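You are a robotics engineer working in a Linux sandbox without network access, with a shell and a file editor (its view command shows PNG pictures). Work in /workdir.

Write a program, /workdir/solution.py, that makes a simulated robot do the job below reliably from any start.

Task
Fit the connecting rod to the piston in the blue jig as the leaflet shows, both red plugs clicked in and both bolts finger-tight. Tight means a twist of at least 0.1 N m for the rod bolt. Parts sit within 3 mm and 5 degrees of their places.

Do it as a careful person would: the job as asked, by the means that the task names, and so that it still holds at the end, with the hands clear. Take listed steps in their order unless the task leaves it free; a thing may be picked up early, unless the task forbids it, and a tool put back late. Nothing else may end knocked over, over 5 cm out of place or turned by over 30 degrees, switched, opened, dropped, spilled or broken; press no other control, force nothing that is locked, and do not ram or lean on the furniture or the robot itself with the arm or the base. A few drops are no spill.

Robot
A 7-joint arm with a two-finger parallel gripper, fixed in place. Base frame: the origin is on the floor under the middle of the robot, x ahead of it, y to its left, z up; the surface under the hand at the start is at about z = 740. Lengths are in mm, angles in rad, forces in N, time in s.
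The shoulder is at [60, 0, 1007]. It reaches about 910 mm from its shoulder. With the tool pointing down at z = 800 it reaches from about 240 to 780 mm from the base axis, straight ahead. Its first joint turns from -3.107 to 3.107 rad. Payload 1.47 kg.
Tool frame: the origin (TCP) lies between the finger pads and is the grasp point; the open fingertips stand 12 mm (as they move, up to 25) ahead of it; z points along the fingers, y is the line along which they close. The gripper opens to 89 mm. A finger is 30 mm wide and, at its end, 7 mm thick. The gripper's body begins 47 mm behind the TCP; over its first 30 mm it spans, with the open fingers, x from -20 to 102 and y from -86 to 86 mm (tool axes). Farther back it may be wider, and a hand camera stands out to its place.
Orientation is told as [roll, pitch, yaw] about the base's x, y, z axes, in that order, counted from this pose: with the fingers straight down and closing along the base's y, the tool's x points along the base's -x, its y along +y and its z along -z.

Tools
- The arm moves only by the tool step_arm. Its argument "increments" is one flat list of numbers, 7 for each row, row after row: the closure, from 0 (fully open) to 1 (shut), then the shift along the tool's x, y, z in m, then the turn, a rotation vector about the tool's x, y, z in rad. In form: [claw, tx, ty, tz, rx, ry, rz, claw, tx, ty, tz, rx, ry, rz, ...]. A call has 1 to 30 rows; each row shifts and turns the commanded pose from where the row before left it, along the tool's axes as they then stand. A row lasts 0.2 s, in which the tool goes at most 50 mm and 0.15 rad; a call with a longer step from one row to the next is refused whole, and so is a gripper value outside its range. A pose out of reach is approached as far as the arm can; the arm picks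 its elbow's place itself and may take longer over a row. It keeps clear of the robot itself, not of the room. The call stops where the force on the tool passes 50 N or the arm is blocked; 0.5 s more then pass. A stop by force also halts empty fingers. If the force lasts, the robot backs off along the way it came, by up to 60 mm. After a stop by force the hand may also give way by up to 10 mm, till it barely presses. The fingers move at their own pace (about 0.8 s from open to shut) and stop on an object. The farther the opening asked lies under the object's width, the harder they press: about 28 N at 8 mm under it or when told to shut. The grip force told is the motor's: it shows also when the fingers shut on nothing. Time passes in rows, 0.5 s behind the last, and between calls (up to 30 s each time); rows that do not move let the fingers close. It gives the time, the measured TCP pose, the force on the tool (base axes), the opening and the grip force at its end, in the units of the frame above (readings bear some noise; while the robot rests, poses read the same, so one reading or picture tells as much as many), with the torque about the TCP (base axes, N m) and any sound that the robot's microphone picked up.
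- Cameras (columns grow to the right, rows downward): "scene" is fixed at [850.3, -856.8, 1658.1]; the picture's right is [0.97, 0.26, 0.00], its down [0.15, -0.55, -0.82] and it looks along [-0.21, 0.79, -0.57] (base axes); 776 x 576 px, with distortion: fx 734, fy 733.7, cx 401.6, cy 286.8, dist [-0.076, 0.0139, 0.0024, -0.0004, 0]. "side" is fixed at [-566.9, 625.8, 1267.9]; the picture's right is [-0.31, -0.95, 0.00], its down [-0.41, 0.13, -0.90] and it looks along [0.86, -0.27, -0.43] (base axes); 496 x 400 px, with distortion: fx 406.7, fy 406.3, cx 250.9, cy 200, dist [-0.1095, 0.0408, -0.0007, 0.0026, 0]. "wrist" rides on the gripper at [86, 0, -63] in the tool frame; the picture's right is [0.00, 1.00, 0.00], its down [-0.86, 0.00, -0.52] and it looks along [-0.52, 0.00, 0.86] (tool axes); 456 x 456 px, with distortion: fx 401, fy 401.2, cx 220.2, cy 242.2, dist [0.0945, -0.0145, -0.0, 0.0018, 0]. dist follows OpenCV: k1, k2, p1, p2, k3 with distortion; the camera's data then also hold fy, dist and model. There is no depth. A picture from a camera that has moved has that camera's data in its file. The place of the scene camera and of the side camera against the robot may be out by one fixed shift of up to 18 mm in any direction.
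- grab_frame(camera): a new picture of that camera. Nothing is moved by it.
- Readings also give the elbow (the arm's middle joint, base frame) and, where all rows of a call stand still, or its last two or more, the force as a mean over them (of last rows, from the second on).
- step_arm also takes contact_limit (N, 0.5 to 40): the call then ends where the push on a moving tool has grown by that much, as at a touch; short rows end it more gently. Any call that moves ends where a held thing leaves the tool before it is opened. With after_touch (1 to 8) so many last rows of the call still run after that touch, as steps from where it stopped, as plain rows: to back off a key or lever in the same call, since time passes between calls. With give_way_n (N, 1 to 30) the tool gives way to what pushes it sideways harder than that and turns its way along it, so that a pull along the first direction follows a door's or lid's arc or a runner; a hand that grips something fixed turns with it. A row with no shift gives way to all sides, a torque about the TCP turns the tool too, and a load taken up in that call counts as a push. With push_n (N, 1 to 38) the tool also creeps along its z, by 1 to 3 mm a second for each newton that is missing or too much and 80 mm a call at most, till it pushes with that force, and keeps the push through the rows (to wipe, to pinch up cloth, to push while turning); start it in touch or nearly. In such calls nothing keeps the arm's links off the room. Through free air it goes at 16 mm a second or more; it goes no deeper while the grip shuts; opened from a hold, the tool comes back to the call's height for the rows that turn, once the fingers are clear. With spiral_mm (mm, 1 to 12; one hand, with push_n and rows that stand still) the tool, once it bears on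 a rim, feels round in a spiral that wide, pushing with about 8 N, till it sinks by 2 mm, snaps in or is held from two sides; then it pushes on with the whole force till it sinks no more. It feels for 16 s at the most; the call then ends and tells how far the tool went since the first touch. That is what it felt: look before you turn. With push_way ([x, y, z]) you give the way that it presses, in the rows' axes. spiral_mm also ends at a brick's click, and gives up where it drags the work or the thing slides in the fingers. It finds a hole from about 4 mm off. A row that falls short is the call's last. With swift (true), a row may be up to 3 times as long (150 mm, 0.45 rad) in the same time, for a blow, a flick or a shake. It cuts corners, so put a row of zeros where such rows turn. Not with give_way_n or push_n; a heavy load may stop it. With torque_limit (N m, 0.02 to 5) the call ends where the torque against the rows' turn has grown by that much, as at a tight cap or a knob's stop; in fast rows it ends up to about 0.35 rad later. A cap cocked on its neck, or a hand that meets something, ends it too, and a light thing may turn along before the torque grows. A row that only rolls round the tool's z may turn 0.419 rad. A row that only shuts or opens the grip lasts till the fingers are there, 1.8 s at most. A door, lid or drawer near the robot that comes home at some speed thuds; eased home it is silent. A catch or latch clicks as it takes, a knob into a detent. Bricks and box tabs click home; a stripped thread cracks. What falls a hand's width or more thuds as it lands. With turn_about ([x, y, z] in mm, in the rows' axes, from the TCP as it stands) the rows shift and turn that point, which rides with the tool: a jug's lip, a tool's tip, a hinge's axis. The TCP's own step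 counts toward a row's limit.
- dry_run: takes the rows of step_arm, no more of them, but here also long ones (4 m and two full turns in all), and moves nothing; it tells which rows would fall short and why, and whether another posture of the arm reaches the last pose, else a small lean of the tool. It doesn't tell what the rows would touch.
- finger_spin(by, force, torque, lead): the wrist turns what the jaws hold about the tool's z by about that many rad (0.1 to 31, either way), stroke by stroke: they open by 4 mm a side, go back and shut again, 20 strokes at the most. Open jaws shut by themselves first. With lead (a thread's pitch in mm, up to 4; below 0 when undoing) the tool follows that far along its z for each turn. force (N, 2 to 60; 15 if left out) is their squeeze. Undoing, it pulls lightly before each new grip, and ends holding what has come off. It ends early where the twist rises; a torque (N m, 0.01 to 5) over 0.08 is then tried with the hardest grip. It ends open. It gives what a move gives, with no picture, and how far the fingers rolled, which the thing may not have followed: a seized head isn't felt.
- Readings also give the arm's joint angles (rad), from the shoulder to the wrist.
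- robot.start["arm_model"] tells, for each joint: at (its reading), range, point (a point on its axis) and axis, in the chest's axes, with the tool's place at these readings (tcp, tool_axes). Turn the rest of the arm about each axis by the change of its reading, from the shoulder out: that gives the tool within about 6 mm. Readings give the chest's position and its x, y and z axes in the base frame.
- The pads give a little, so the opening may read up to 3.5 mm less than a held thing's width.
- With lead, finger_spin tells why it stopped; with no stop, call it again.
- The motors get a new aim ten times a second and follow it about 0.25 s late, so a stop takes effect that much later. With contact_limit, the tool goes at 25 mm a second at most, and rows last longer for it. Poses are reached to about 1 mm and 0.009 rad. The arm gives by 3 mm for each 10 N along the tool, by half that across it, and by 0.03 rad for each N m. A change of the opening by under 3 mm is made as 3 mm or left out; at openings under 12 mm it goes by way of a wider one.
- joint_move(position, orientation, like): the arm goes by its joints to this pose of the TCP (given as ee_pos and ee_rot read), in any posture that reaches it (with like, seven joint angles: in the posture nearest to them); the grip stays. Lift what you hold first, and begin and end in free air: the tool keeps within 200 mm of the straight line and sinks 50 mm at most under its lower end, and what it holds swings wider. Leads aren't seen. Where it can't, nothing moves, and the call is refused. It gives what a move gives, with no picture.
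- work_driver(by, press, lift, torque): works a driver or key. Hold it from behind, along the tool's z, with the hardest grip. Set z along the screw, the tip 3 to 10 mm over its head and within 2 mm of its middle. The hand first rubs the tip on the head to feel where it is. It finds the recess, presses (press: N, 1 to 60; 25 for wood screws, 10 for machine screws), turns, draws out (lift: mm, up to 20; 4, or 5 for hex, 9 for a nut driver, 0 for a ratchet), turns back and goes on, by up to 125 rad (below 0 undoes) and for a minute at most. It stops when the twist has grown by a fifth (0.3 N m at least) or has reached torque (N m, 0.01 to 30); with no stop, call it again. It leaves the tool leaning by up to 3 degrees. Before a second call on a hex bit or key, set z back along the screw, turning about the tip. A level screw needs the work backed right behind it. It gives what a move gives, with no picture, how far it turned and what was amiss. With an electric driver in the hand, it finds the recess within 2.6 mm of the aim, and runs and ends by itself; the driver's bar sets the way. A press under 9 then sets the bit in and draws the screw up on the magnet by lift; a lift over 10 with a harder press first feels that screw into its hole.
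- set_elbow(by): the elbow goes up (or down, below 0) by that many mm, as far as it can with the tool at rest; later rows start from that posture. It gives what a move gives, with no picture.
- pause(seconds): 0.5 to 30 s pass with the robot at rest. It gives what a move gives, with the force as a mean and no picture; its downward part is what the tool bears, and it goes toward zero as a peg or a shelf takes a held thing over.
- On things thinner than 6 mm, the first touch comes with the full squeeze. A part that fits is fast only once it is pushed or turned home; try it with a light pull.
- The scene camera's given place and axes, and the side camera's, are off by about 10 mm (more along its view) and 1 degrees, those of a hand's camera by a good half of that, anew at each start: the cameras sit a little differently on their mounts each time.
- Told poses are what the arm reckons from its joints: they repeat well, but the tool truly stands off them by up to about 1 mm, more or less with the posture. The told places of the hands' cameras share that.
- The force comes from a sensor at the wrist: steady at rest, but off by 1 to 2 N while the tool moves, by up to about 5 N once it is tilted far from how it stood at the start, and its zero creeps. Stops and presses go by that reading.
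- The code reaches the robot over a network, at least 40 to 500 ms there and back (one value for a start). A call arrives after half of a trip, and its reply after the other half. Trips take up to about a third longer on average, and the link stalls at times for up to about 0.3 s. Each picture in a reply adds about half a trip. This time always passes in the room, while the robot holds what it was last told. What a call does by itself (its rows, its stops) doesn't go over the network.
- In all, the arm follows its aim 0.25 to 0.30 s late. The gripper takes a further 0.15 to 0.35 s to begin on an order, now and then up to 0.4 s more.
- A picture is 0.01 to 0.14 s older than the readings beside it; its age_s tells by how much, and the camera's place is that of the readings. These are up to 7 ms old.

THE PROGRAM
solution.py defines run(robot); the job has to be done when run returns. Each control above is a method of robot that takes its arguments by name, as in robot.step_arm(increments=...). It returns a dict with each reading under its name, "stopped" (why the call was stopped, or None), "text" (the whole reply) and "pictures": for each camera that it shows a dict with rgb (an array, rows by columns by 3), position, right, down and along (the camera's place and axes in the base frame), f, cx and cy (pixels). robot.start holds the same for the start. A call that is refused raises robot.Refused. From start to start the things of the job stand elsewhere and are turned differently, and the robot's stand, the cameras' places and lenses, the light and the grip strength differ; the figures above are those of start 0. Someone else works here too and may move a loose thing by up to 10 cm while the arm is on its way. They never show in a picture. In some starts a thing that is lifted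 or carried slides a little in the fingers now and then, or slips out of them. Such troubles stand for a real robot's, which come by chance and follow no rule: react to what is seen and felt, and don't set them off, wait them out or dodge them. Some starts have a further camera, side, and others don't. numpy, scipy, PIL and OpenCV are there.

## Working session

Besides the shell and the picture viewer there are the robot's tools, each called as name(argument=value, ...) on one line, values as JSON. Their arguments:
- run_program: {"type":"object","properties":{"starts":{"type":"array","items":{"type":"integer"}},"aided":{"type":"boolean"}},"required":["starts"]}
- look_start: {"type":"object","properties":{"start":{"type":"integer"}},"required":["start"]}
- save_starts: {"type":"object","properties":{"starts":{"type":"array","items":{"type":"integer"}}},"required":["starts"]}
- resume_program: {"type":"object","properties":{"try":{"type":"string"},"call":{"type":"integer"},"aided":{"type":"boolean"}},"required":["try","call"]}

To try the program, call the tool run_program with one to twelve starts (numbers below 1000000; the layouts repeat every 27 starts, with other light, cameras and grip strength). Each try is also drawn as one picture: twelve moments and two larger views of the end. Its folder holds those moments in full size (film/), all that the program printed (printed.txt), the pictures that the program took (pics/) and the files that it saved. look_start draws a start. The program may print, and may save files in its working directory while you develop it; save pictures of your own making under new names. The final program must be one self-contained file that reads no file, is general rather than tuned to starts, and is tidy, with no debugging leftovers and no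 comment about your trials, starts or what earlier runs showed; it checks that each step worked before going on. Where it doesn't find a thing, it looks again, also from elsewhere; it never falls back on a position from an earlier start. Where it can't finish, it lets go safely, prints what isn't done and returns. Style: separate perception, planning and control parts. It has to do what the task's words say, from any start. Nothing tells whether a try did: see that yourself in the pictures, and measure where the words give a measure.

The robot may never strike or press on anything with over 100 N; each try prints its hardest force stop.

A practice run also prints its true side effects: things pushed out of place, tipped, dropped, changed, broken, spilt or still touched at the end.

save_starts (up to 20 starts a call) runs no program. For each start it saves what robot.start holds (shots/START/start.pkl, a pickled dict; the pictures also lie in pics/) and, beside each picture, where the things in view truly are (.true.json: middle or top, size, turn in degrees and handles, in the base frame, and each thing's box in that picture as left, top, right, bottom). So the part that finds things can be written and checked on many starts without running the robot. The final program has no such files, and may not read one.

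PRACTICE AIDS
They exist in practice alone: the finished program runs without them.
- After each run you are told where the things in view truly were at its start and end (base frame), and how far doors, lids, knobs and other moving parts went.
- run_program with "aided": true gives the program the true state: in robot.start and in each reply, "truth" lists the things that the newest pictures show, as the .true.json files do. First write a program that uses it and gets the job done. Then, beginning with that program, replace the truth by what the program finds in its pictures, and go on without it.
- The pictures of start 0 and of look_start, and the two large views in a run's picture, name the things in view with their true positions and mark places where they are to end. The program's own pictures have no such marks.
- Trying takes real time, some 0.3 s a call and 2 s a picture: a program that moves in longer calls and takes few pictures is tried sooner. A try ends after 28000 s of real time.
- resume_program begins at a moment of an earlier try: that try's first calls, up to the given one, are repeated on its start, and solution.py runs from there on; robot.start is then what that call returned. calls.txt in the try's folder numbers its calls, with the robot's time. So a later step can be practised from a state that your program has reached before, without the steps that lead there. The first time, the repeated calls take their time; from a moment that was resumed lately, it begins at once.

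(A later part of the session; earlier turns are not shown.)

```bash
cd /workdir && ls && wc -l src/*.py
```

```text
D4.npy
dev.py
devlib.py
e1.py
e10.py
e11.py
e12.py
e13.py
e14.py
e15.py
e16.py
e17.py
e2.py
e3.py
e4.py
e5.py
e6.py
e7.py
e8.py
e9.py
ed.py
f1.py
f2.py
f3.py
f4.py
f5.py
fd.py
fitdims.py
harness.py
jig1.pkl
jig4.pkl
lib.py
lib0.py
log.txt
m1.py
m10.py
m2.py
m3.py
m4.py
m5.py
m6.py
m7.py
m8.py
m9.py
meas.py
mk.sh
mont.py
old
pics
pics.py
runs
shots
show.py
solution.py
src
start0
sum.py
t0.py
t1.py
t10.py
t11.py
t12.py
t13.py
t14.py
t15.py
t16.py
t17.py
t18.py
t19.py
t2.py
t20.py
t21.py
t22.py
t23.py
t24.py
t25.py
t26.py
t27.py
t28.py
t29.py
t3.py
t30.py
t4.py
t5.py
t6.py
t7.py
t8.py
t9.py
t_kin.py
truthlib.py
v
   122 src/a_geom.py
   163 src/b_mesh.py
   237 src/c_models.py
   170 src/d1_view.py
   112 src/d2_fit.py
    50 src/d3_jig.py
   146 src/d4_fixtures.py
    88 src/d5_parts.py
    86 src/d6_scene.py
    90 src/p1_kin.py
   121 src/p2_room.py
   130 src/p3_route.py
   167 src/p4_grasp.py
   169 src/p4b_rough.py
    88 src/p4c_transfer.py
    52 src/p5_seats.py
    48 src/p6_look.py
   120 src/q1_arm.py
   101 src/q2_lookout.py
   198 src/q3_handler.py
   167 src/q4_job.py
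  2625 total
```

```bash
cd /workdir && cat src/c_models.py
```

```text
# ======================================================================================
# The things of the job
# ======================================================================================

BENCH_HEIGHT = 740.5
SPLIT_HEIGHT = 196.1      # of the rod's split face, when the rod hangs in the jig
STAND_HEIGHT = 168.0      # of the same face in the orange stand
PIN_HEIGHT = 60.8
PISTON_FLAT = 39.5
BOLT_SPAN = 36.5
CAP_BOSS = 23.9
BOARD_TOP = 8.0
WALL = 164.0
BENCH = np.array([[-880, -172], [620, 158]])
TINTS = {"grey": (0, 0), "wood": (0.22, -0.4), "copper": (0.35, -0.5), "orange": (0.62, -0.72), "red": (1.0, 0),
         "yellow": (0.17, -1.15), "blue": (-0.5, 0.42)}


def hanger(split):
    """The two pockets that carry the rod's ears, and the bar that joins them."""
    ledge, chamfer, top = split - 25.4, split - 18.9, split - 15.0
    pocket = [block((-18, 18), (30.2, 51.8), (split - 37.3, ledge)),
              prism([(46, ledge), (51.8, ledge), (51.8, top), (49, top), (46, chamfer)], -18, 18)]
    cheek = [(12.55, ledge), (18, ledge), (18, top), (15.5, top), (12.55, chamfer)]
    pocket += [prism(cheek, 32.2, 45.8).at(spin(Z, np.pi / 2)), prism(cheek, -45.8, -32.2).at(spin(Z, -np.pi / 2))]
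    return [block((-25.9, -18), (-51.8, 51.8), (split - 49.2, split - 34.3)),
            *pocket, *(solid.at(HALF_TURN) for solid in pocket)]


def cradle(T):
    """The posts on which a plug lies, its stem along x."""
    posts = [block((-19, -13), (-3, 3), (8, 19))]
    for side in (1, -1):
        posts += [block((1.2, 5.8), (14 * side, 17.5 * side), (8, 24.6)),
                  block((17.2, 22.9), (7.6 * side, 11.3 * side), (8, 26))]
    return [post.at(T) for post in posts]


def half_bearing(boss, inner=26.7, outer=33.9):
    """The arch that is both the cap and, upside down, the rod's big end."""
    rise = math.asin(boss / outer)
    return prism([(inner, 0), (45.5, 0), (45.5, boss), *arc(outer, rise, np.pi - rise, 10),
                  (-45.5, boss), (-45.5, 0), *arc(inner, np.pi, 0, 16)[:-1]], -12, 12)


def piston():
    flat = math.acos(PISTON_FLAT / 42.6)
    side = arc(42.6, flat - np.pi / 2, np.pi / 2 - flat, 12)
    waist = prism(side + [(-y, -z) for y, z in side], 42, 80).at(spin(Y, -np.pi / 2))
    solids = [lathe([(0, 11.5), (42.6, 11.5), (42.6, 42), (0, 42)], 32), tube(39.3, 42.6, 80, 88.2, 32)]
    holes = [hole_mark((0, 0, PISTON_FLAT), 13.8, pose((0, 0, PIN_HEIGHT)) @ spin(Y, turned))
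             for turned in (np.pi / 2, -np.pi / 2)]
    bored = Solid(waist.triangles, lambda p: np.maximum(waist.distance(p), 13.8 - np.hypot(p[:, 1], p[:, 2] - PIN_HEIGHT)))
    return Mesh(solids + [bored], holes)


JIG = Mesh([block((-69.4, 69.4), (-84.6, 84.6), (0, 11.5)), block((-25, 17.2), (52.6, 79.4), (11.5, 169.3)),
            tube(43, 50.1, 11.5, 27, 32), *hanger(SPLIT_HEIGHT)],
           [hole_mark((x, y, 13.7), 4.5) for x, y in grid((-58, 58), (-73, 73))], 3)
PISTON = piston()
STAND = Mesh([block((-44.5, 44.5), (-59.5, 79.7), (0, 10)), block((-25.5, 17.7), (53.1, 67.4), (10, 141)),
              *hanger(STAND_HEIGHT)], spacing=3)
WIDE_BOARD = Mesh([block((-85, 85), (-120, 120), (0, BOARD_TOP)), block((-70, 70), (85.5, 115.5), (8, 38)),
                   *(lathe([(0, 8), (3.6, 8), (3.6, 15), (0, 15)], 12).at(pose((x, 40, 0))) for x in (-35, 35)),
                   *(block((x - 2.9, x + 2.9), (y - 1.8, y + 1.8), (8, 19)) for x, y in grid((-10, 30), (-69, -101))),
                   *cradle(pose((0, -20, 0)))], [hole_mark((x, 100, 38), 4.5) for x in (-35, 35)], 3)
NARROW_BOARD = Mesh([block((-45, 45), (-120, 120), (0, BOARD_TOP)),
                     *(block((-half, half), (y - 1.85, y + 1.85), (8, top))
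                       for half, y, top in ((16, 97.6, 15), (16, 53.6, 15), (10, 4.5, 16.4), (10, -43.8, 16.4))),
                     *cradle(pose((0, -90, 0)) @ HALF_TURN)], spacing=3)
LEAFLET = Mesh([prism([(-96, 3), (-90, 0), (45, 262), (39, 265)], -210, 210), block((-210, 210), (-90, 97), (0, 3)),
                prism([(-88, 3), (86, 3), (-8, 160)], -126, 126)], spacing=6)
BENCH_TOP = Mesh([block(BENCH[:, 0], BENCH[:, 1], (-30, 0))], spacing=12)
ROOM = Mesh([block(BENCH[:, 0], BENCH[:, 1], (-60, 0)), block((-1500, 1500), (WALL, 400), (-60, 1200)),
             block((-1500, 1500), (130, 400), (425, 1200))], spacing=500)
LOW_THINGS = Mesh([block(BENCH[:, 0], BENCH[:, 1], (0, 62))], spacing=500)
LEFT_END = Mesh([block((-950, -340), (-172, 400), (0, 280))], spacing=500)
UNSEEN = Mesh([block((-950, 680), (-220, 400), (-60, 215)), block((-950, -290), (-220, 400), (0, 290)),
               block((-1500, 1500), (WALL - 35, 400), (0, 1200)), block((-1500, 1500), (95, 400), (415, 1200))],
              spacing=500)
PEDESTAL = Mesh([block((-160, 220), (-200, 240), (600, 740)), block((-260, 20), (60, 300), (1520, 1720)),
                 lathe([(0, 740), (40, 740), (40, 1600), (0, 1600)]).at(pose((-120, 190, 0)))], spacing=500)
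TRUNK = Mesh([lathe([(0, 740), (75, 740), (115, 940), (115, 1080), (0, 1080)]).at(pose((60, 0, 0)))], spacing=500)


class Grip:
    """A family of ways to hold a part, all with the jaws closing along the same line.

    The pads should cover `need` of the contact points; `toward` is the tool's way at no tilt.
    Slides and depths tell how far beside and past the anchor the fingertips may stand, and
    `margin` how far they have to keep off the part's wider pieces.
    """

    def __init__(self, width, across, toward, anchor, contacts, need, tilts, slides, depths,
                 cost=0.0, centring=0.01, margin=0.0):
        self.width, self.across, self.toward, self.anchor = width, across, toward, np.array(anchor, float)
        self.contacts, self.need, self.cost, self.centring, self.margin = contacts, need, cost, centring, margin
        self.tilts, self.slides, self.depths = rad(np.array(tilts, float)), slides, depths


class Kind:
    """A kind of loose part: its shape, the turns that leave it alike, its rests and its grips.

    A lathed part may be turned about its z at will; `rolls` are those of such turns that look different.
    """

    def __init__(self, name, mesh, colour, rests, grips, lathed=False, reversible=False, rolls=(0,)):
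        self.name, self.mesh, self.colour, self.grips, self.lathed = name, mesh, colour, grips, lathed
        self.rolls = [spin(Z, rad(roll)) for roll in rolls]
        self.rests = [shifted(T, -Z * apply(T, mesh.corners)[:, 2].min()) for T in rests]
        turns = [spin(Z, a) for a in np.arange(24) * np.pi / 12] if lathed else [np.eye(4), HALF_TURN]
        self.alike = np.array(turns + [T @ UPSIDE_DOWN for T in turns if reversible])
        self.skin = thinned(mesh.points, 5)

    def misfit(self, T, goal):
        """How far, in mm and rad, the part at T is from the goal."""
        D = inv(goal) @ T
        angles = [angle_between(D[:3, 2], S[:3, 2]) if self.lathed else gap(D, S)[1] for S in self.alike]
        return np.linalg.norm(apply(D, self.mesh.middle) - self.mesh.middle), min(angles)

    def lies(self):
        """The different ways to lie on a level top, with the middle over the origin."""
        found = []
        for rest, yaw in itertools.product(self.rests, span(0, 359, 15 if self.mesh.radius < 32 else 10)):
            T = spin(Z, rad(yaw)) @ rest
            if all(self.misfit(T, other)[1] > 0.05 for other in found):
                found.append(shifted(T, -apply(T, self.mesh.middle) * [1, 1, 0]))
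        return found


def on_axis(z0, z1):
    return grid([0], [0], np.arange(z0, z1 + 0.1))


def on_face(mesh, x, limit=46):
    points = grid([x], np.arange(-limit, limit + 1), np.arange(-35, 36))
    return points[mesh.distance(points, 1) < -0.2] * [0, 1, 1]


def span(start, stop, step):
    return np.arange(start, stop + step / 2, step)


def make_rod():
    shank = [(-9.3, -120), (9.3, -120), (13.8, -42), (20, -28), (-20, -28), (-13.8, -42)]
    mesh = Mesh([half_bearing(25.4).at(UPSIDE_DOWN), prism(shank, -7.7, 7.7),
                 tube(13.9, 18.2, -12, 12, 32).at(pose((0, 0, PIN_HEIGHT - SPLIT_HEIGHT)) @ Z_TO_X)],
                [hole_mark((0, y, 0), 6.2) for y in (-BOLT_SPAN, BOLT_SPAN)])
    grips = [Grip(24, X, -Z, (0, 0, -30), on_face(mesh, 11), 160, span(-40, 40, 10), span(-12, 12, 4),
                  span(0, 9, 1.5), centring=0.15),
             Grip(27.5, Y, -X, (0, 0, -62), grid(span(-6, 6, 2), [0], span(-75, -47, 2)), 60, span(-60, 30, 15),
                  span(-16, 16, 4), span(2, 14, 3), 2.5)]
    return Kind("rod", mesh, "grey", [Z_TO_X], grips)


def make_pin():
    grips = [Grip(27.4, Y, -X, (0, 0, 0), on_axis(-30, 30), 16, span(-50, 50, 10), span(0, 30, 5), span(4, 28, 4))]
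    return Kind("pin", Mesh([tube(7.5, 13.72, -32, 32, 32, 1.45)]), "grey", [Z_TO_X, np.eye(4)], grips, True, True)


def make_plug():
    profile = [(0, -20), (7, -20), (7.75, -19.2), (7.75, -2.6), (16.45, -2.6), (16.45, 0), (12.85, 0), (12.85, 6),
               (12.1, 6.8), (7.2, 6.8), (7.2, 23.5), (5.5, 26), (0, 26)]
    grips = [Grip(15.5, Y, -X, (0, 0, -11), on_axis(-19, -4), 13, [*span(-90, -15, 15), *span(-7, 35, 7)],
                  span(-20, 20, 2), span(3, 15, 3))]
    rests = [spin(Y, rad(69)), spin(Y, rad(116)), np.eye(4)]
    return Kind("plug", Mesh([lathe(profile, 32)], spacing=1.5), "red", rests, grips, True)


def make_sleeve():
    mesh = Mesh([tube(4.25, 6, -8, 8, 24, 0.6)], spacing=1.5)
    grips = [Grip(12, Y, -Z, (0, 0, 4), on_axis(-7, 7), 5, span(0, 90, 15), span(-18, 18, 3), span(1.5, 10.5, 1.5))]
    return Kind("sleeve", mesh, "grey", [np.eye(4), Z_TO_X], grips, True, True)


def make_shell():
    mesh = Mesh([prism(arc(26.4, 0, np.pi, 16) + arc(24.4, np.pi, 0, 16), -11.85, 11.85)])
    bow = np.array([(0, *p) for p in arc(25.4, 0, np.pi, 80)])
    tilts = [*span(-45, 45, 15), *span(135, 225, 15)]
    grips = [Grip(23.7, X, -Z, (0, 0, 25.4), bow, 14, tilts, span(-18, 18, 6), span(-1, 6, 1)),
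             Grip(52.8, Y, -Z, (0, 0, 4), grid(span(-11, 11, 1), [0], [4]), 10, span(-135, 135, 45), span(-16, 16, 4),
                  span(2, 14, 3), 1.0)]
    return Kind("shell", mesh, "copper", [np.eye(4), UPSIDE_DOWN, Z_TO_X], grips)


def make_core():
    profile = [(0, -16), (28, -16), (28, -13.7), (24.15, -13.7), (24.15, 13.7), (28, 13.7), (28, 16), (0, 16)]
    disc = np.array([(*p, 0) for p in grid(span(-27, 27, 3), span(-27, 27, 3)) if np.hypot(*p) < 27])
    grips = [Grip(32, Z, -X, (0, 0, 0), disc, 70, [0], [0], span(-12, 8, 4)),
             Grip(56, Y, -Z, (0, 0, 0), grid([0], [0], (-14.7, 14.7)), 2, span(0, 60, 15), span(-12, 12, 4),
                  span(0, 16, 4), 1.0)]
    return Kind("core", Mesh([lathe(profile, 32)]), "yellow", [Z_TO_X, np.eye(4)], grips, True, True)


def make_cap():
    mesh = Mesh([half_bearing(CAP_BOSS)], [hole_mark((0, y, CAP_BOSS), 4.4) for y in (-BOLT_SPAN, BOLT_SPAN)])
    grips = [Grip(24, X, -Z, (0, 0, 30), on_face(mesh, 11, 30), 70, span(-50, 50, 10), span(-12, 12, 3),
                  span(0, 9, 1.5))]
    return Kind("cap", mesh, "grey", [np.eye(4), Z_TO_X], grips)


def make_bolt():
    shank = [(0, -37), (2.8, -37), (3.6, -36.2), (3.6, 0), (8.3, 0), (8.3, 1.5), (0, 1.5)]
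    mesh = Mesh([lathe(shank, 20), lathe([(0, 1.5), (7.5, 1.5), (7.5, 12), (0, 12)], 6)], spacing=1.5)
    grips = [Grip(13.6, Y, -Z, (0, 0, 7.5), on_axis(3, 11), 6, span(0, 90, 15), span(-18, 18, 1.5), span(1.5, 7.5, 2),
                  margin=1.3),
             Grip(7.3, Y, -X, (0, 0, -17), on_axis(-36, -2), 20, span(-45, 45, 15), span(-6, 6, 3), span(3, 12, 1.5),
                  margin=1.3)]
    return Kind("bolt", mesh, "grey", [spin(Y, rad(82.6)), UPSIDE_DOWN], grips, True, rolls=(0, 20, 40))


ROD, PIN, PLUG, SLEEVE = make_rod(), make_pin(), make_plug(), make_sleeve()
SHELL, CORE, CAP, BOLT = make_shell(), make_core(), make_cap(), make_bolt()
STOCK = {ROD: 1, PIN: 1, PLUG: 2, SLEEVE: 2, SHELL: 2, CORE: 1, CAP: 1, BOLT: 2}


class Part(Body):
    """A part at a pose, with the share of its edges that pictures have borne out, and whether it lies on a top."""

    def __init__(self, kind, T, share=0.0, lying=False):
        super().__init__(kind.mesh, T)
        self.kind, self.share, self.lying, self.length = kind, share, lying, 0.0


def fingertip(opening):
    """How far the fingertips stand ahead of the TCP."""
    return math.sqrt(55 ** 2 - (opening / 2 - 9) ** 2) - 30


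FINGER = Mesh([prism([(0, -50), (22, -50), (12.5, -43), (12.5, -18), (7.2, -17), (7.2, 0), (0, 0)], -15.4, 15.4)])


def fingers(tool, opening):
    return [Body(FINGER, tool @ side @ pose((0, opening / 2, fingertip(opening)))) for side in (np.eye(4), HALF_TURN)]
```

```bash
cd /workdir && cat src/p2_room.py src/p3_route.py src/p4_grasp.py
```

```text
class Balls:
    """A cluster of balls that stands for a piece of the robot, or for what it carries."""

    def __init__(self, *sets):
        self.centres = np.concatenate([centres for _, centres in sets])
        self.radii = np.concatenate([np.full(len(centres), float(radius)) for radius, centres in sets])
        self.middle = (self.centres.min(0) + self.centres.max(0)) / 2
        self.bound = np.max(np.linalg.norm(self.centres - self.middle, axis=1) + self.radii)

    def clearance(self, poses, bodies, cap):
        """Least distance, up to cap, of the cluster from the bodies at each of the poses."""
        least = np.full(len(poses), float(cap))
        middles = poses[:, :3, :3] @ self.middle + poses[:, :3, 3]
        for body in bodies:
            reach = self.bound + cap
            near = np.flatnonzero(body.mesh.distance(apply(inv(body.T), middles), reach + 1) < reach)
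            for index in np.array_split(near, 1 + len(near) // 2000) if len(near) else ():
                local = inv(body.T) @ poses[index]
                points = self.centres @ local[:, :3, :3].transpose(0, 2, 1) + local[:, None, :3, 3]
                found = body.mesh.distance(points, self.radii.max() + cap) - self.radii
                least[index] = np.minimum(least[index], found.min(1))
        return least


def both_sides(points):
    return np.concatenate([points, points * [1, -1, 1]])


@functools.lru_cache(None)
def blades(opening):
    """The thin ends of the fingers, which have to go close to things."""
    half, tip = opening / 2, fingertip(opening)
    points = grid(span(-15.4, 15.4, 3.85), (half, half + 3.7, half + 7.4), tip - span(0, 16, 4))
    skin = (np.abs(points[:, 0]) > 15) | (np.abs(points[:, 1] - half - 3.7) > 1) | (points[:, 2] > tip - 1)
    return Balls((0, both_sides(points[skin])),
                 (6, both_sides(grid((-10.5, -3.5, 3.5, 10.5), [half + 6.5], tip - span(22, 43, 7)))))


@functools.lru_cache(None)
def bulk(opening):
    """The rest of the hand: knuckles, body, camera and wrist."""
    half, tip = opening / 2, fingertip(opening)
    link = math.asin((half - 9) / 55) + rad(24.4)
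    knuckle = np.array([0, 29.5 + 55.5 * math.sin(link), -93 + 55.5 * math.cos(link)])
    links = np.concatenate([np.linspace(end, knuckle, 5) for end in ([0, 35, -91], [0, half + 22, tip - 61])])
    return [Balls((10, both_sides(links)), (10, both_sides(grid((-6, 6), [half + 11], [tip - 50])))),
            Balls((13, grid((-9, 9), span(-38, 38, 19), [-59])), (28, grid([0], (-24, 0, 24), [-90])),
                  (37, grid([0], (-12, 12), [-125])), (14, grid([-43], (-6, 6), (-90, -108)))),
            Balls((20, grid([90], (-10, 0, 10), [-82])), (12, np.linspace([45, 0, -121], [75, 0, -98], 3))),
            Balls((44, grid([0], [0], span(-215, -165, 25))), (55, grid([0], [0], [-245])))]


def load_of(kind, hold):
    """A part that is held with the tool at `hold` in its own frame."""
    return Balls((0, apply(inv(hold), kind.skin)))


class Space:
    """Tells how clear of a set of bodies the robot stays."""

    def __init__(self, kinematics, bodies):
        self.kinematics = kinematics
        self.bodies = [*bodies, Body(PEDESTAL, np.eye(4))]

    def of_bulk(self, poses, opening, cap):
        least = np.full(len(poses), float(cap))
        for balls in bulk(opening):
            index = np.flatnonzero(least > 0)
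            found = balls.clearance(poses[index], [*self.bodies, Body(TRUNK, np.eye(4))], cap)
            least[index] = np.minimum(least[index], found)
        return least

    def of_blades(self, poses, opening, cap):
        return blades(opening).clearance(poses, self.bodies, cap)

    def of_arm(self, q, cap):
        _, joints, _ = self.kinematics.forward(q)
        elbow, wrist, neck = joints[:, 3], joints[:, 5], joints[:, 6]
        shares = np.linspace(0, 1, 6)[:, None, None]
        centres = np.concatenate([elbow + shares * (wrist - elbow), [(wrist + neck) / 2]])
        radii = np.array([105, 95, 85, 75, 70, 70, 65])[:, None]
        found = [body.mesh.distance(apply(inv(body.T), centres), 105 + cap) - radii for body in self.bodies]
        found.append(TRUNK.distance(centres[3:], 105 + cap) - 40)
        return np.minimum(np.concatenate(found).min(0), cap)

    def margins(self, q, opening, load=None, poses=None, cap=15):
        """Least clearance of the whole robot and its load in each of the postures."""
        poses = self.kinematics.forward(q)[0] if poses is None else poses
        found = [self.of_bulk(poses, opening, cap + 2) - 2, self.of_blades(poses, opening, cap), self.of_arm(q, cap)]
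        if load is not None:
            found.append(load.clearance(poses, self.bodies, cap))
        return np.min(found, axis=0)

    def postures(self, goals):
        """The easiest free posture for each tool pose, and its cost, which is infinite without one."""
        best, costs = np.zeros((len(goals), 7)), np.full(len(goals), np.inf)
        index = np.flatnonzero(self.kinematics.in_reach(goals))
        for swing, bend in ((0, 1.4), (0, -0.7), (0.7, 1.0), (-0.7, 1.0)):
            if not len(index):
                break
            q, reached = self.kinematics.solve(goals[index], swing, bend)
            room = self.of_arm(q, 25)
            cost = np.where(reached & (room > 3), self.kinematics.strain(q) + 0.003 * (25 - room) ** 2, np.inf)
            better = cost < costs[index]
            best[index[better]], costs[index[better]] = q[better], cost[better]
            index = index[(costs[index] > 0.5) & (q[:, 3] > 0.9)]
        return best, costs

    def line(self, q, start, end, opening, load=None, least=0.5):
        """The posture at the end of a straight move from posture q, or None if it is not free."""
        count = 2 + int(np.dot(gap(start, end), (1, 150)) / 6)
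        poses = np.array([between(start, end, s) for s in np.linspace(0, 1, count)])
        path, reached = self.kinematics.refine(poses, np.tile(q, (count, 1)))
        if not reached.all() or not self.kinematics.within_limits(path[1:]).all():
            return None
        if np.abs(np.diff(path, axis=0)).max() > 0.15:
            return None
        margins = self.margins(path, opening, load, poses, cap=5)
        return path[-1] if margins.min() > min(least, margins[0] - 0.3, max(margins[-1] - 0.3, 0.5)) else None


class Router:
    """Finds ways between postures: by straight moves out of a tight place, by the joints through free air."""

    AIR = 11.0
    EFFORT = np.array([1.0, 1.0, 0.6, 0.8, 0.5, 0.6, 0.25])

    def __init__(self, space, opening, load):
        self.space, self.opening, self.load = space, opening, load
        self.kinematics = space.kinematics

    def exits(self, q, T):
        """Ways into free air of one straight move each. A way is a list of poses with their postures."""
        home = heading(self.kinematics.shoulder - T[:3, 3])
        slanting = [unit(level(home + rad(aside)) + rise * Z)
                    for rise in (1.0, 3.0, 0.2) for aside in (0, 45, -45, 90, -90, 135, -135)]
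        found = []
        for way in (Z, -T[:3, 2], *slanting):
            if len(found) >= 6:
                break
            here, posture = T, q
            for length in (40, 100, 180, 270):
                there = shifted(T, way * length)
                here, posture = there, self.space.line(posture, here, there, self.opening, self.load, 2.5)
                if posture is None:
                    break
                if self.space.margins(posture[None], self.opening, self.load)[0] > self.AIR:
                    found.append([(there, posture)])
        return found

    def crooked_exits(self, q, T):
        """Ways into free air of several straight moves, found by growing a tree of short moves at random."""
        poses, postures, parents = T[None], q[None], np.array([0])
        room = self.space.margins(postures, self.opening, self.load, poses)
        floor, shares, count = min(room[0] - 0.3, 0.5), np.arange(1, 7) / 6, 80
        for _ in range(45):
            heights = poses[:, 2, 3] - BENCH_HEIGHT
            if np.any((room > self.AIR) & (heights > 290)):
                break
            marks = (poses[:, :3] @ [[0, 90], [0, 0], [0, -90], [1, 1]]).reshape(-1, 6) // 30
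            _, cell, crowd = np.unique(marks, axis=0, return_inverse=True, return_counts=True)
            odds = np.exp(room / 6 + np.minimum(heights, 300) / 35) / crowd[cell.ravel()] ** 1.5
            origins = DICE.choice(len(poses), count, p=odds / odds.sum())
            shifts = 36 * unit(DICE.normal(size=(count, 3)) + 0.4 * Z)
            turns = DICE.normal(size=(count, 3)) * DICE.uniform(0, 0.12, (count, 1))
            tried = np.repeat(poses[origins], len(shares), axis=0)
            tried[:, :3, 3] += (shifts[:, None] * shares[:, None]).reshape(-1, 3)
            tried[:, :3, :3] = turn((turns[:, None] * shares[:, None]).reshape(-1, 3)) @ tried[:, :3, :3]
            before = np.repeat(postures[origins], len(shares), axis=0)
            reached, valid = self.kinematics.refine(tried, before, 10)
            margins = self.space.margins(reached, self.opening, self.load, tried)
            valid &= self.kinematics.within_limits(reached) & (np.abs(reached - before).max(1) < 0.5)
            valid &= margins > np.repeat(np.clip(room[origins] - 0.7, floor, 3), len(shares))
            lengths = np.cumprod(valid.reshape(count, -1), axis=1).sum(1)
            ends = (np.arange(count) * len(shares) + lengths - 1)[lengths > 0]
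            poses, postures, room, parents = (np.concatenate(pair) for pair in (
                (poses, tried[ends]), (postures, reached[ends]), (room, margins[ends]), (parents, origins[lengths > 0])))
        found = []
        for end in [i for i in np.argsort(-poses[:, 2, 3]) if room[i] > self.AIR][:2]:
            chain = [end]
            while chain[0]:
                chain.insert(0, parents[chain[0]])
            way = self._straightened([(poses[i], postures[i]) for i in chain])
            found += [way[:n] for n in range(1, len(way) + 1)
                      if self.space.margins(way[n - 1][1][None], self.opening, self.load)[0] > self.AIR]
        return found

    def _straightened(self, chain):
        """The chain's links after the first, without those that a straight move can skip."""
        way, at = [], 0
        while at < len(chain) - 1:
            here, q = chain[at]
            at = next((i for i in range(min(at + 8, len(chain) - 1), at + 1, -1)
                       if self.space.line(q, here, chain[i][0], self.opening, self.load, 3) is not None), at + 1)
            way.append(chain[at])
        return way

    def is_free(self, a, b):
        path = np.linspace(a, b, 2 + int(np.sum(np.abs(b - a) * self.EFFORT) / 0.02))
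        return all(self.space.margins(q, self.opening, self.load).min() > self.AIR - 1 for q in (path[::9], path))

    def hubs(self, a, b, aside):
        """Drawn-in postures in free air, with the tool down or with the wrist as in a or b."""
        faces = np.linspace(a[0] + 0.7 * a[2], b[0] + 0.7 * b[2], 3)
        found = []
        for (lean, elbow), by in itertools.product(((-0.48, 1.8), (-0.3, 1.95), (-0.1, 1.65)), aside):
            found += [[face + by, lean, 0, elbow, 0, np.pi - lean - elbow, (a[6] + b[6]) / 2] for face in faces]
            found += [[face + by, lean, 0, elbow, *end[4:]] for face, end in zip(faces[::2], (a, b))]
        found = np.array(found)
        found = found[(self.space.margins(found, self.opening, self.load) > self.AIR) & (np.abs(found[:, 0]) < 2.6)]
        return list(zip(self.kinematics.forward(found)[0], found))

    def route(self, start, start_pose, goal, goal_pose):
        """Legs (tool pose, posture, whether straight) from start to goal, or None."""
        if self.is_free(start, goal):
            return [(goal_pose, goal, False)]
        ends = [(start_pose, start), (goal_pose, goal)]
        outs, ins = self.exits(start, start_pose), self.exits(goal, goal_pose)
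        legs = self._search(ends, outs, ins, self.hubs(start, goal, [0]))
        return legs or self._search(ends, outs + self.crooked_exits(start, start_pose),
                                    ins + self.crooked_exits(goal, goal_pose), self.hubs(start, goal, [0, -0.9, 0.9]))

    def _search(self, ends, outs, ins, hubs):
        nodes = [*ends, *(way[-1] for way in outs + ins), *hubs]
        q = np.array([posture for _, posture in nodes])
        cost = np.abs(q[:, None] - q) @ self.EFFORT + 0.4
        for end in (0, 1):
            if self.space.margins(q[end][None], self.opening, self.load)[0] < self.AIR - 1:
                cost[end] = cost[:, end] = np.inf
        known = {(0, 2 + i): [(*link, True) for link in way] for i, way in enumerate(outs)}
        known.update({(2 + len(outs) + i, 1): [(*link, True) for link in [*way[-2::-1], ends[1]]]
                      for i, way in enumerate(ins)})
        for (i, j), legs in known.items():
            cost[i, j] = np.abs(q[i] - q[j]) @ self.EFFORT + 0.4 * len(legs)
        cost[0, 1] = np.inf
        while True:
            lengths, before = csgraph.dijkstra(cost, indices=0, return_predecessors=True)
            if not np.isfinite(lengths[1]):
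                return None
            path = [1]
            while path[0] != 0:
                path.insert(0, before[path[0]])
            for i, j in zip(path, path[1:]):
                if (i, j) not in known and not self.is_free(q[i], q[j]):
                    cost[i, j] = np.inf
                    break
                known.setdefault((i, j), [(*nodes[j], False)])
            else:
                return [leg for edge in zip(path, path[1:]) for leg in known[edge]]


AS_IT_IS = np.eye(4)[None]


class Holds:
    """Poses of the tool in a part's frame, with the jaws' width and a cost for each.

    The holds of a family differ only in how far the jaws stand to one side.
    """

    def __init__(self, T, width, cost=0.0, family=0):
        self.T = np.asarray(T, float).reshape(-1, 4, 4)
        self.width, self.cost, self.family = (np.broadcast_to(v, len(self.T)) for v in (width, cost, family))

    def __len__(self):
        return len(self.T)

    def __getitem__(self, index):
        return Holds(self.T[index], self.width[index], self.cost[index], self.family[index])

    def best_of_each_family(self, costs):
        order = np.argsort(costs)
        order = order[np.isfinite(costs[order])]
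        return order[np.unique(self.family[order], return_index=True)[1]]


@functools.lru_cache(None)
def holds_of(kind):
    """All the holds that the grips of a kind of part allow."""
    found = []
    families = [(grip, tilt, side) for grip in kind.grips for tilt in grip.tilts for side in (1, -1)]
    for family, (grip, tilt, side) in enumerate(families):
        R = frame_from(turn(grip.across * tilt) @ grip.toward, side * grip.across)
        slide, depth = grid(grip.slides, grip.depths).T[:, :, None]
        slide = slide * side
        sideways, _, ahead = ((grip.contacts - grip.anchor) @ R).T
        inside = np.minimum(np.minimum(14.5 - np.abs(sideways - slide), depth - 1 - ahead), 34 + ahead - depth)
        cover = np.clip(inside / 2, 0, 1)
        share = cover.sum(1) / grip.need
        off_middle = np.abs((cover * (sideways - slide)).sum(1)) / np.maximum(cover.sum(1), 1e-6)
        off_anchor = np.abs((cover * sideways).sum(1)) / np.maximum(cover.sum(1), 1e-6)
        cost = grip.cost + 2.5 * np.maximum(1 - share, 0) + 0.02 * off_middle + grip.centring * off_anchor
        poses = np.array([pose(grip.anchor + R @ [s, 0, d - fingertip(grip.width)], R)
                          for s, d in zip(slide[:, 0], depth[:, 0])])
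        loose = np.all([blades(grip.width + 1.8).clearance(poses @ pose(grip.margin * by), [Body(kind.mesh, np.eye(4))], 1) > 0.1
                        for by in ((X, -X, Z) if grip.margin else [Z])], axis=0)
        found += [(poses[i], grip.width, cost[i], 10 * family + i % len(grip.depths))
                  for i in np.flatnonzero(loose & (share > 0.4))]
    return Holds(*map(np.array, zip(*found)))


class Seat:
    """Where a part is to go, or lies: its pose, the way it goes in, and the lengths that this run may have.

    Each option is a gap short of the pose at which the jaws may let go, how much wider
    than the part they then stand, and a cost.
    """

    def __init__(self, kind, T, way=-Z, runs=(45, 14), options=((0, 13, 0), (0, 7, 0.6), (0, 4, 1.2)), steepest=rad(66)):
        self.kind, self.T, self.way, self.runs = kind, T, way, runs
        self.options, self.steepest = options, steepest

    def short(self, gap):
        return shifted(self.T, -self.way * gap)


class Visit:
    """How the hand comes to a seat and leaves it.

    `tool` is its pose at the seat, `loaded` the pose clear of the seat with the part,
    `empty` that without it; each has its posture.
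    """

    def __init__(self, hold, width, opening, gap, tool, loaded, empty):
        self.hold, self.width, self.opening, self.gap = hold, width, opening, gap
        (self.tool, self.q), (self.loaded, self.loaded_q), (self.empty, self.empty_q) = tool, loaded, empty

    def shift(self, by):
        self.tool, self.loaded, self.empty = (shifted(T, by) for T in (self.tool, self.loaded, self.empty))


class Station:
    """What each of the holds costs at a seat, in each of the part's like poses."""

    def __init__(self, space, seat, holds, alike=None):
        self.space, self.seat, self.holds = space, seat, holds
        self.alike = seat.kind.alike if alike is None else alike
        poses = (seat.T @ self.alike @ holds.T[:, None]).reshape(-1, 4, 4)
        widths = np.repeat(holds.width, len(self.alike))
        tilt = np.arccos(np.clip(-poses[:, 2, 2], -1, 1))
        cost, self.option = np.full(len(poses), np.inf), np.zeros(len(poses), int)
        possible = (tilt < seat.steepest) & space.kinematics.in_reach(poses)
        for width in np.unique(widths):
            for number, (gap, spread, extra) in enumerate(seat.options):
                index = np.flatnonzero(possible & (widths == width) & (cost > extra + 0.3))
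                found = extra + self._crowding(poses[index], gap, float(width), float(min(width + spread, 88)))
                better = found < cost[index]
                cost[index[better]], self.option[index[better]] = found[better], number
        poses[:, :3, 3] -= np.array(seat.options)[self.option, :1] * seat.way
        index = np.flatnonzero(np.isfinite(cost))
        self.q = np.zeros((len(poses), 7))
        self.q[index], strain = space.postures(poses[index])
        cost[index] += strain
        if seat.runs[0] > 100:
            ends = poses[index]
            ends[:, :3, 3] -= seat.runs[0] * seat.way
            q, reached = space.kinematics.refine(ends, self.q[index])
            cost[index] += 1.5 * (~reached | ~space.kinematics.within_limits(q) | (space.of_arm(q, 5) < 3))
        cost += 0.6 * tilt + 0.35 * tilt ** 2 + 0.6 * np.abs(poses[:, 2, 1])
        self.poses, self.cost = poses, cost.reshape(len(holds), len(self.alike))

    def _crowding(self, poses, gap, width, opening):
        cost, blade, body, runs = np.zeros(len(poses)), self.space.of_blades, self.space.of_bulk, self.seat.runs
        for clearance, back, jaws, least, ample, weight in (
                (blade, gap, opening, 0.6, 2.5, 0.25), (body, gap, opening, 2.4, 10, 0.07), (blade, gap, width, 0.6, 2.5, 0.2),
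                (body, max(runs[-1], gap), width, 2.4, 8, 0.05), (body, runs[0], width, -np.inf, 5, 0.2)):
            index = np.flatnonzero(np.isfinite(cost))
            there = poses[index]
            there[:, :3, 3] -= back * self.seat.way
            found = clearance(there, jaws, ample)
            cost[index] += np.where(found > least, weight * (ample - found), np.inf)
        return cost

    @property
    def least(self):
        return self.cost.min(1)

    def visit(self, h):
        """The cheapest visit with hold h; None if its way in or out is barred, and then it is struck off."""
        variant = int(np.argmin(self.cost[h]))
        i = h * len(self.alike) + variant
        seat, tool, q, width = self.seat, self.poses[i], self.q[i], float(self.holds.width[h])
        gap, spread, _ = seat.options[self.option[i]]
        opening = min(width + spread, 88)

        def first_free(space, jaws, shifts):
            ends = ((shifted(tool, by), space.line(q, tool, shifted(tool, by), jaws, least=1.5)) for by in shifts)
            return next((end for end in ends if end[1] is not None), None)

        loaded = first_free(self.space, width, [-seat.way * max(run - gap, 5) for run in seat.runs])
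        beside = Space(self.space.kinematics, [*self.space.bodies, Body(seat.kind.mesh, seat.short(gap))])
        empty = loaded and first_free(beside if spread else self.space, opening,
                                      [way * length for length in (45, 22, 9) for way in (-tool[:3, 2], -seat.way, Z)])
        if empty:
            return Visit(self.alike[variant] @ self.holds.T[h], width, opening, gap, (tool, q), loaded, empty)
        self.cost[h, variant] = np.inf
        return None


def cheapest(stations, extra):
    """The least cost of one hold at all the stations, and its visit to each; or infinity and None."""
    for _ in range(120):
        total = extra + sum(station.least for station in stations)
        if not np.isfinite(total).any():
            break
        h = int(np.argmin(total))
        visits = [station.visit(h) for station in stations]
        if all(visits):
            return total[h], visits
    return np.inf, None


def visit_with(space, seat, holds, alike=None):
    """The cheapest visit to the seat with any of the holds, or None."""
    _, visits = cheapest([Station(space, seat, holds, alike)], holds.cost)
    return visits and visits[0]
```

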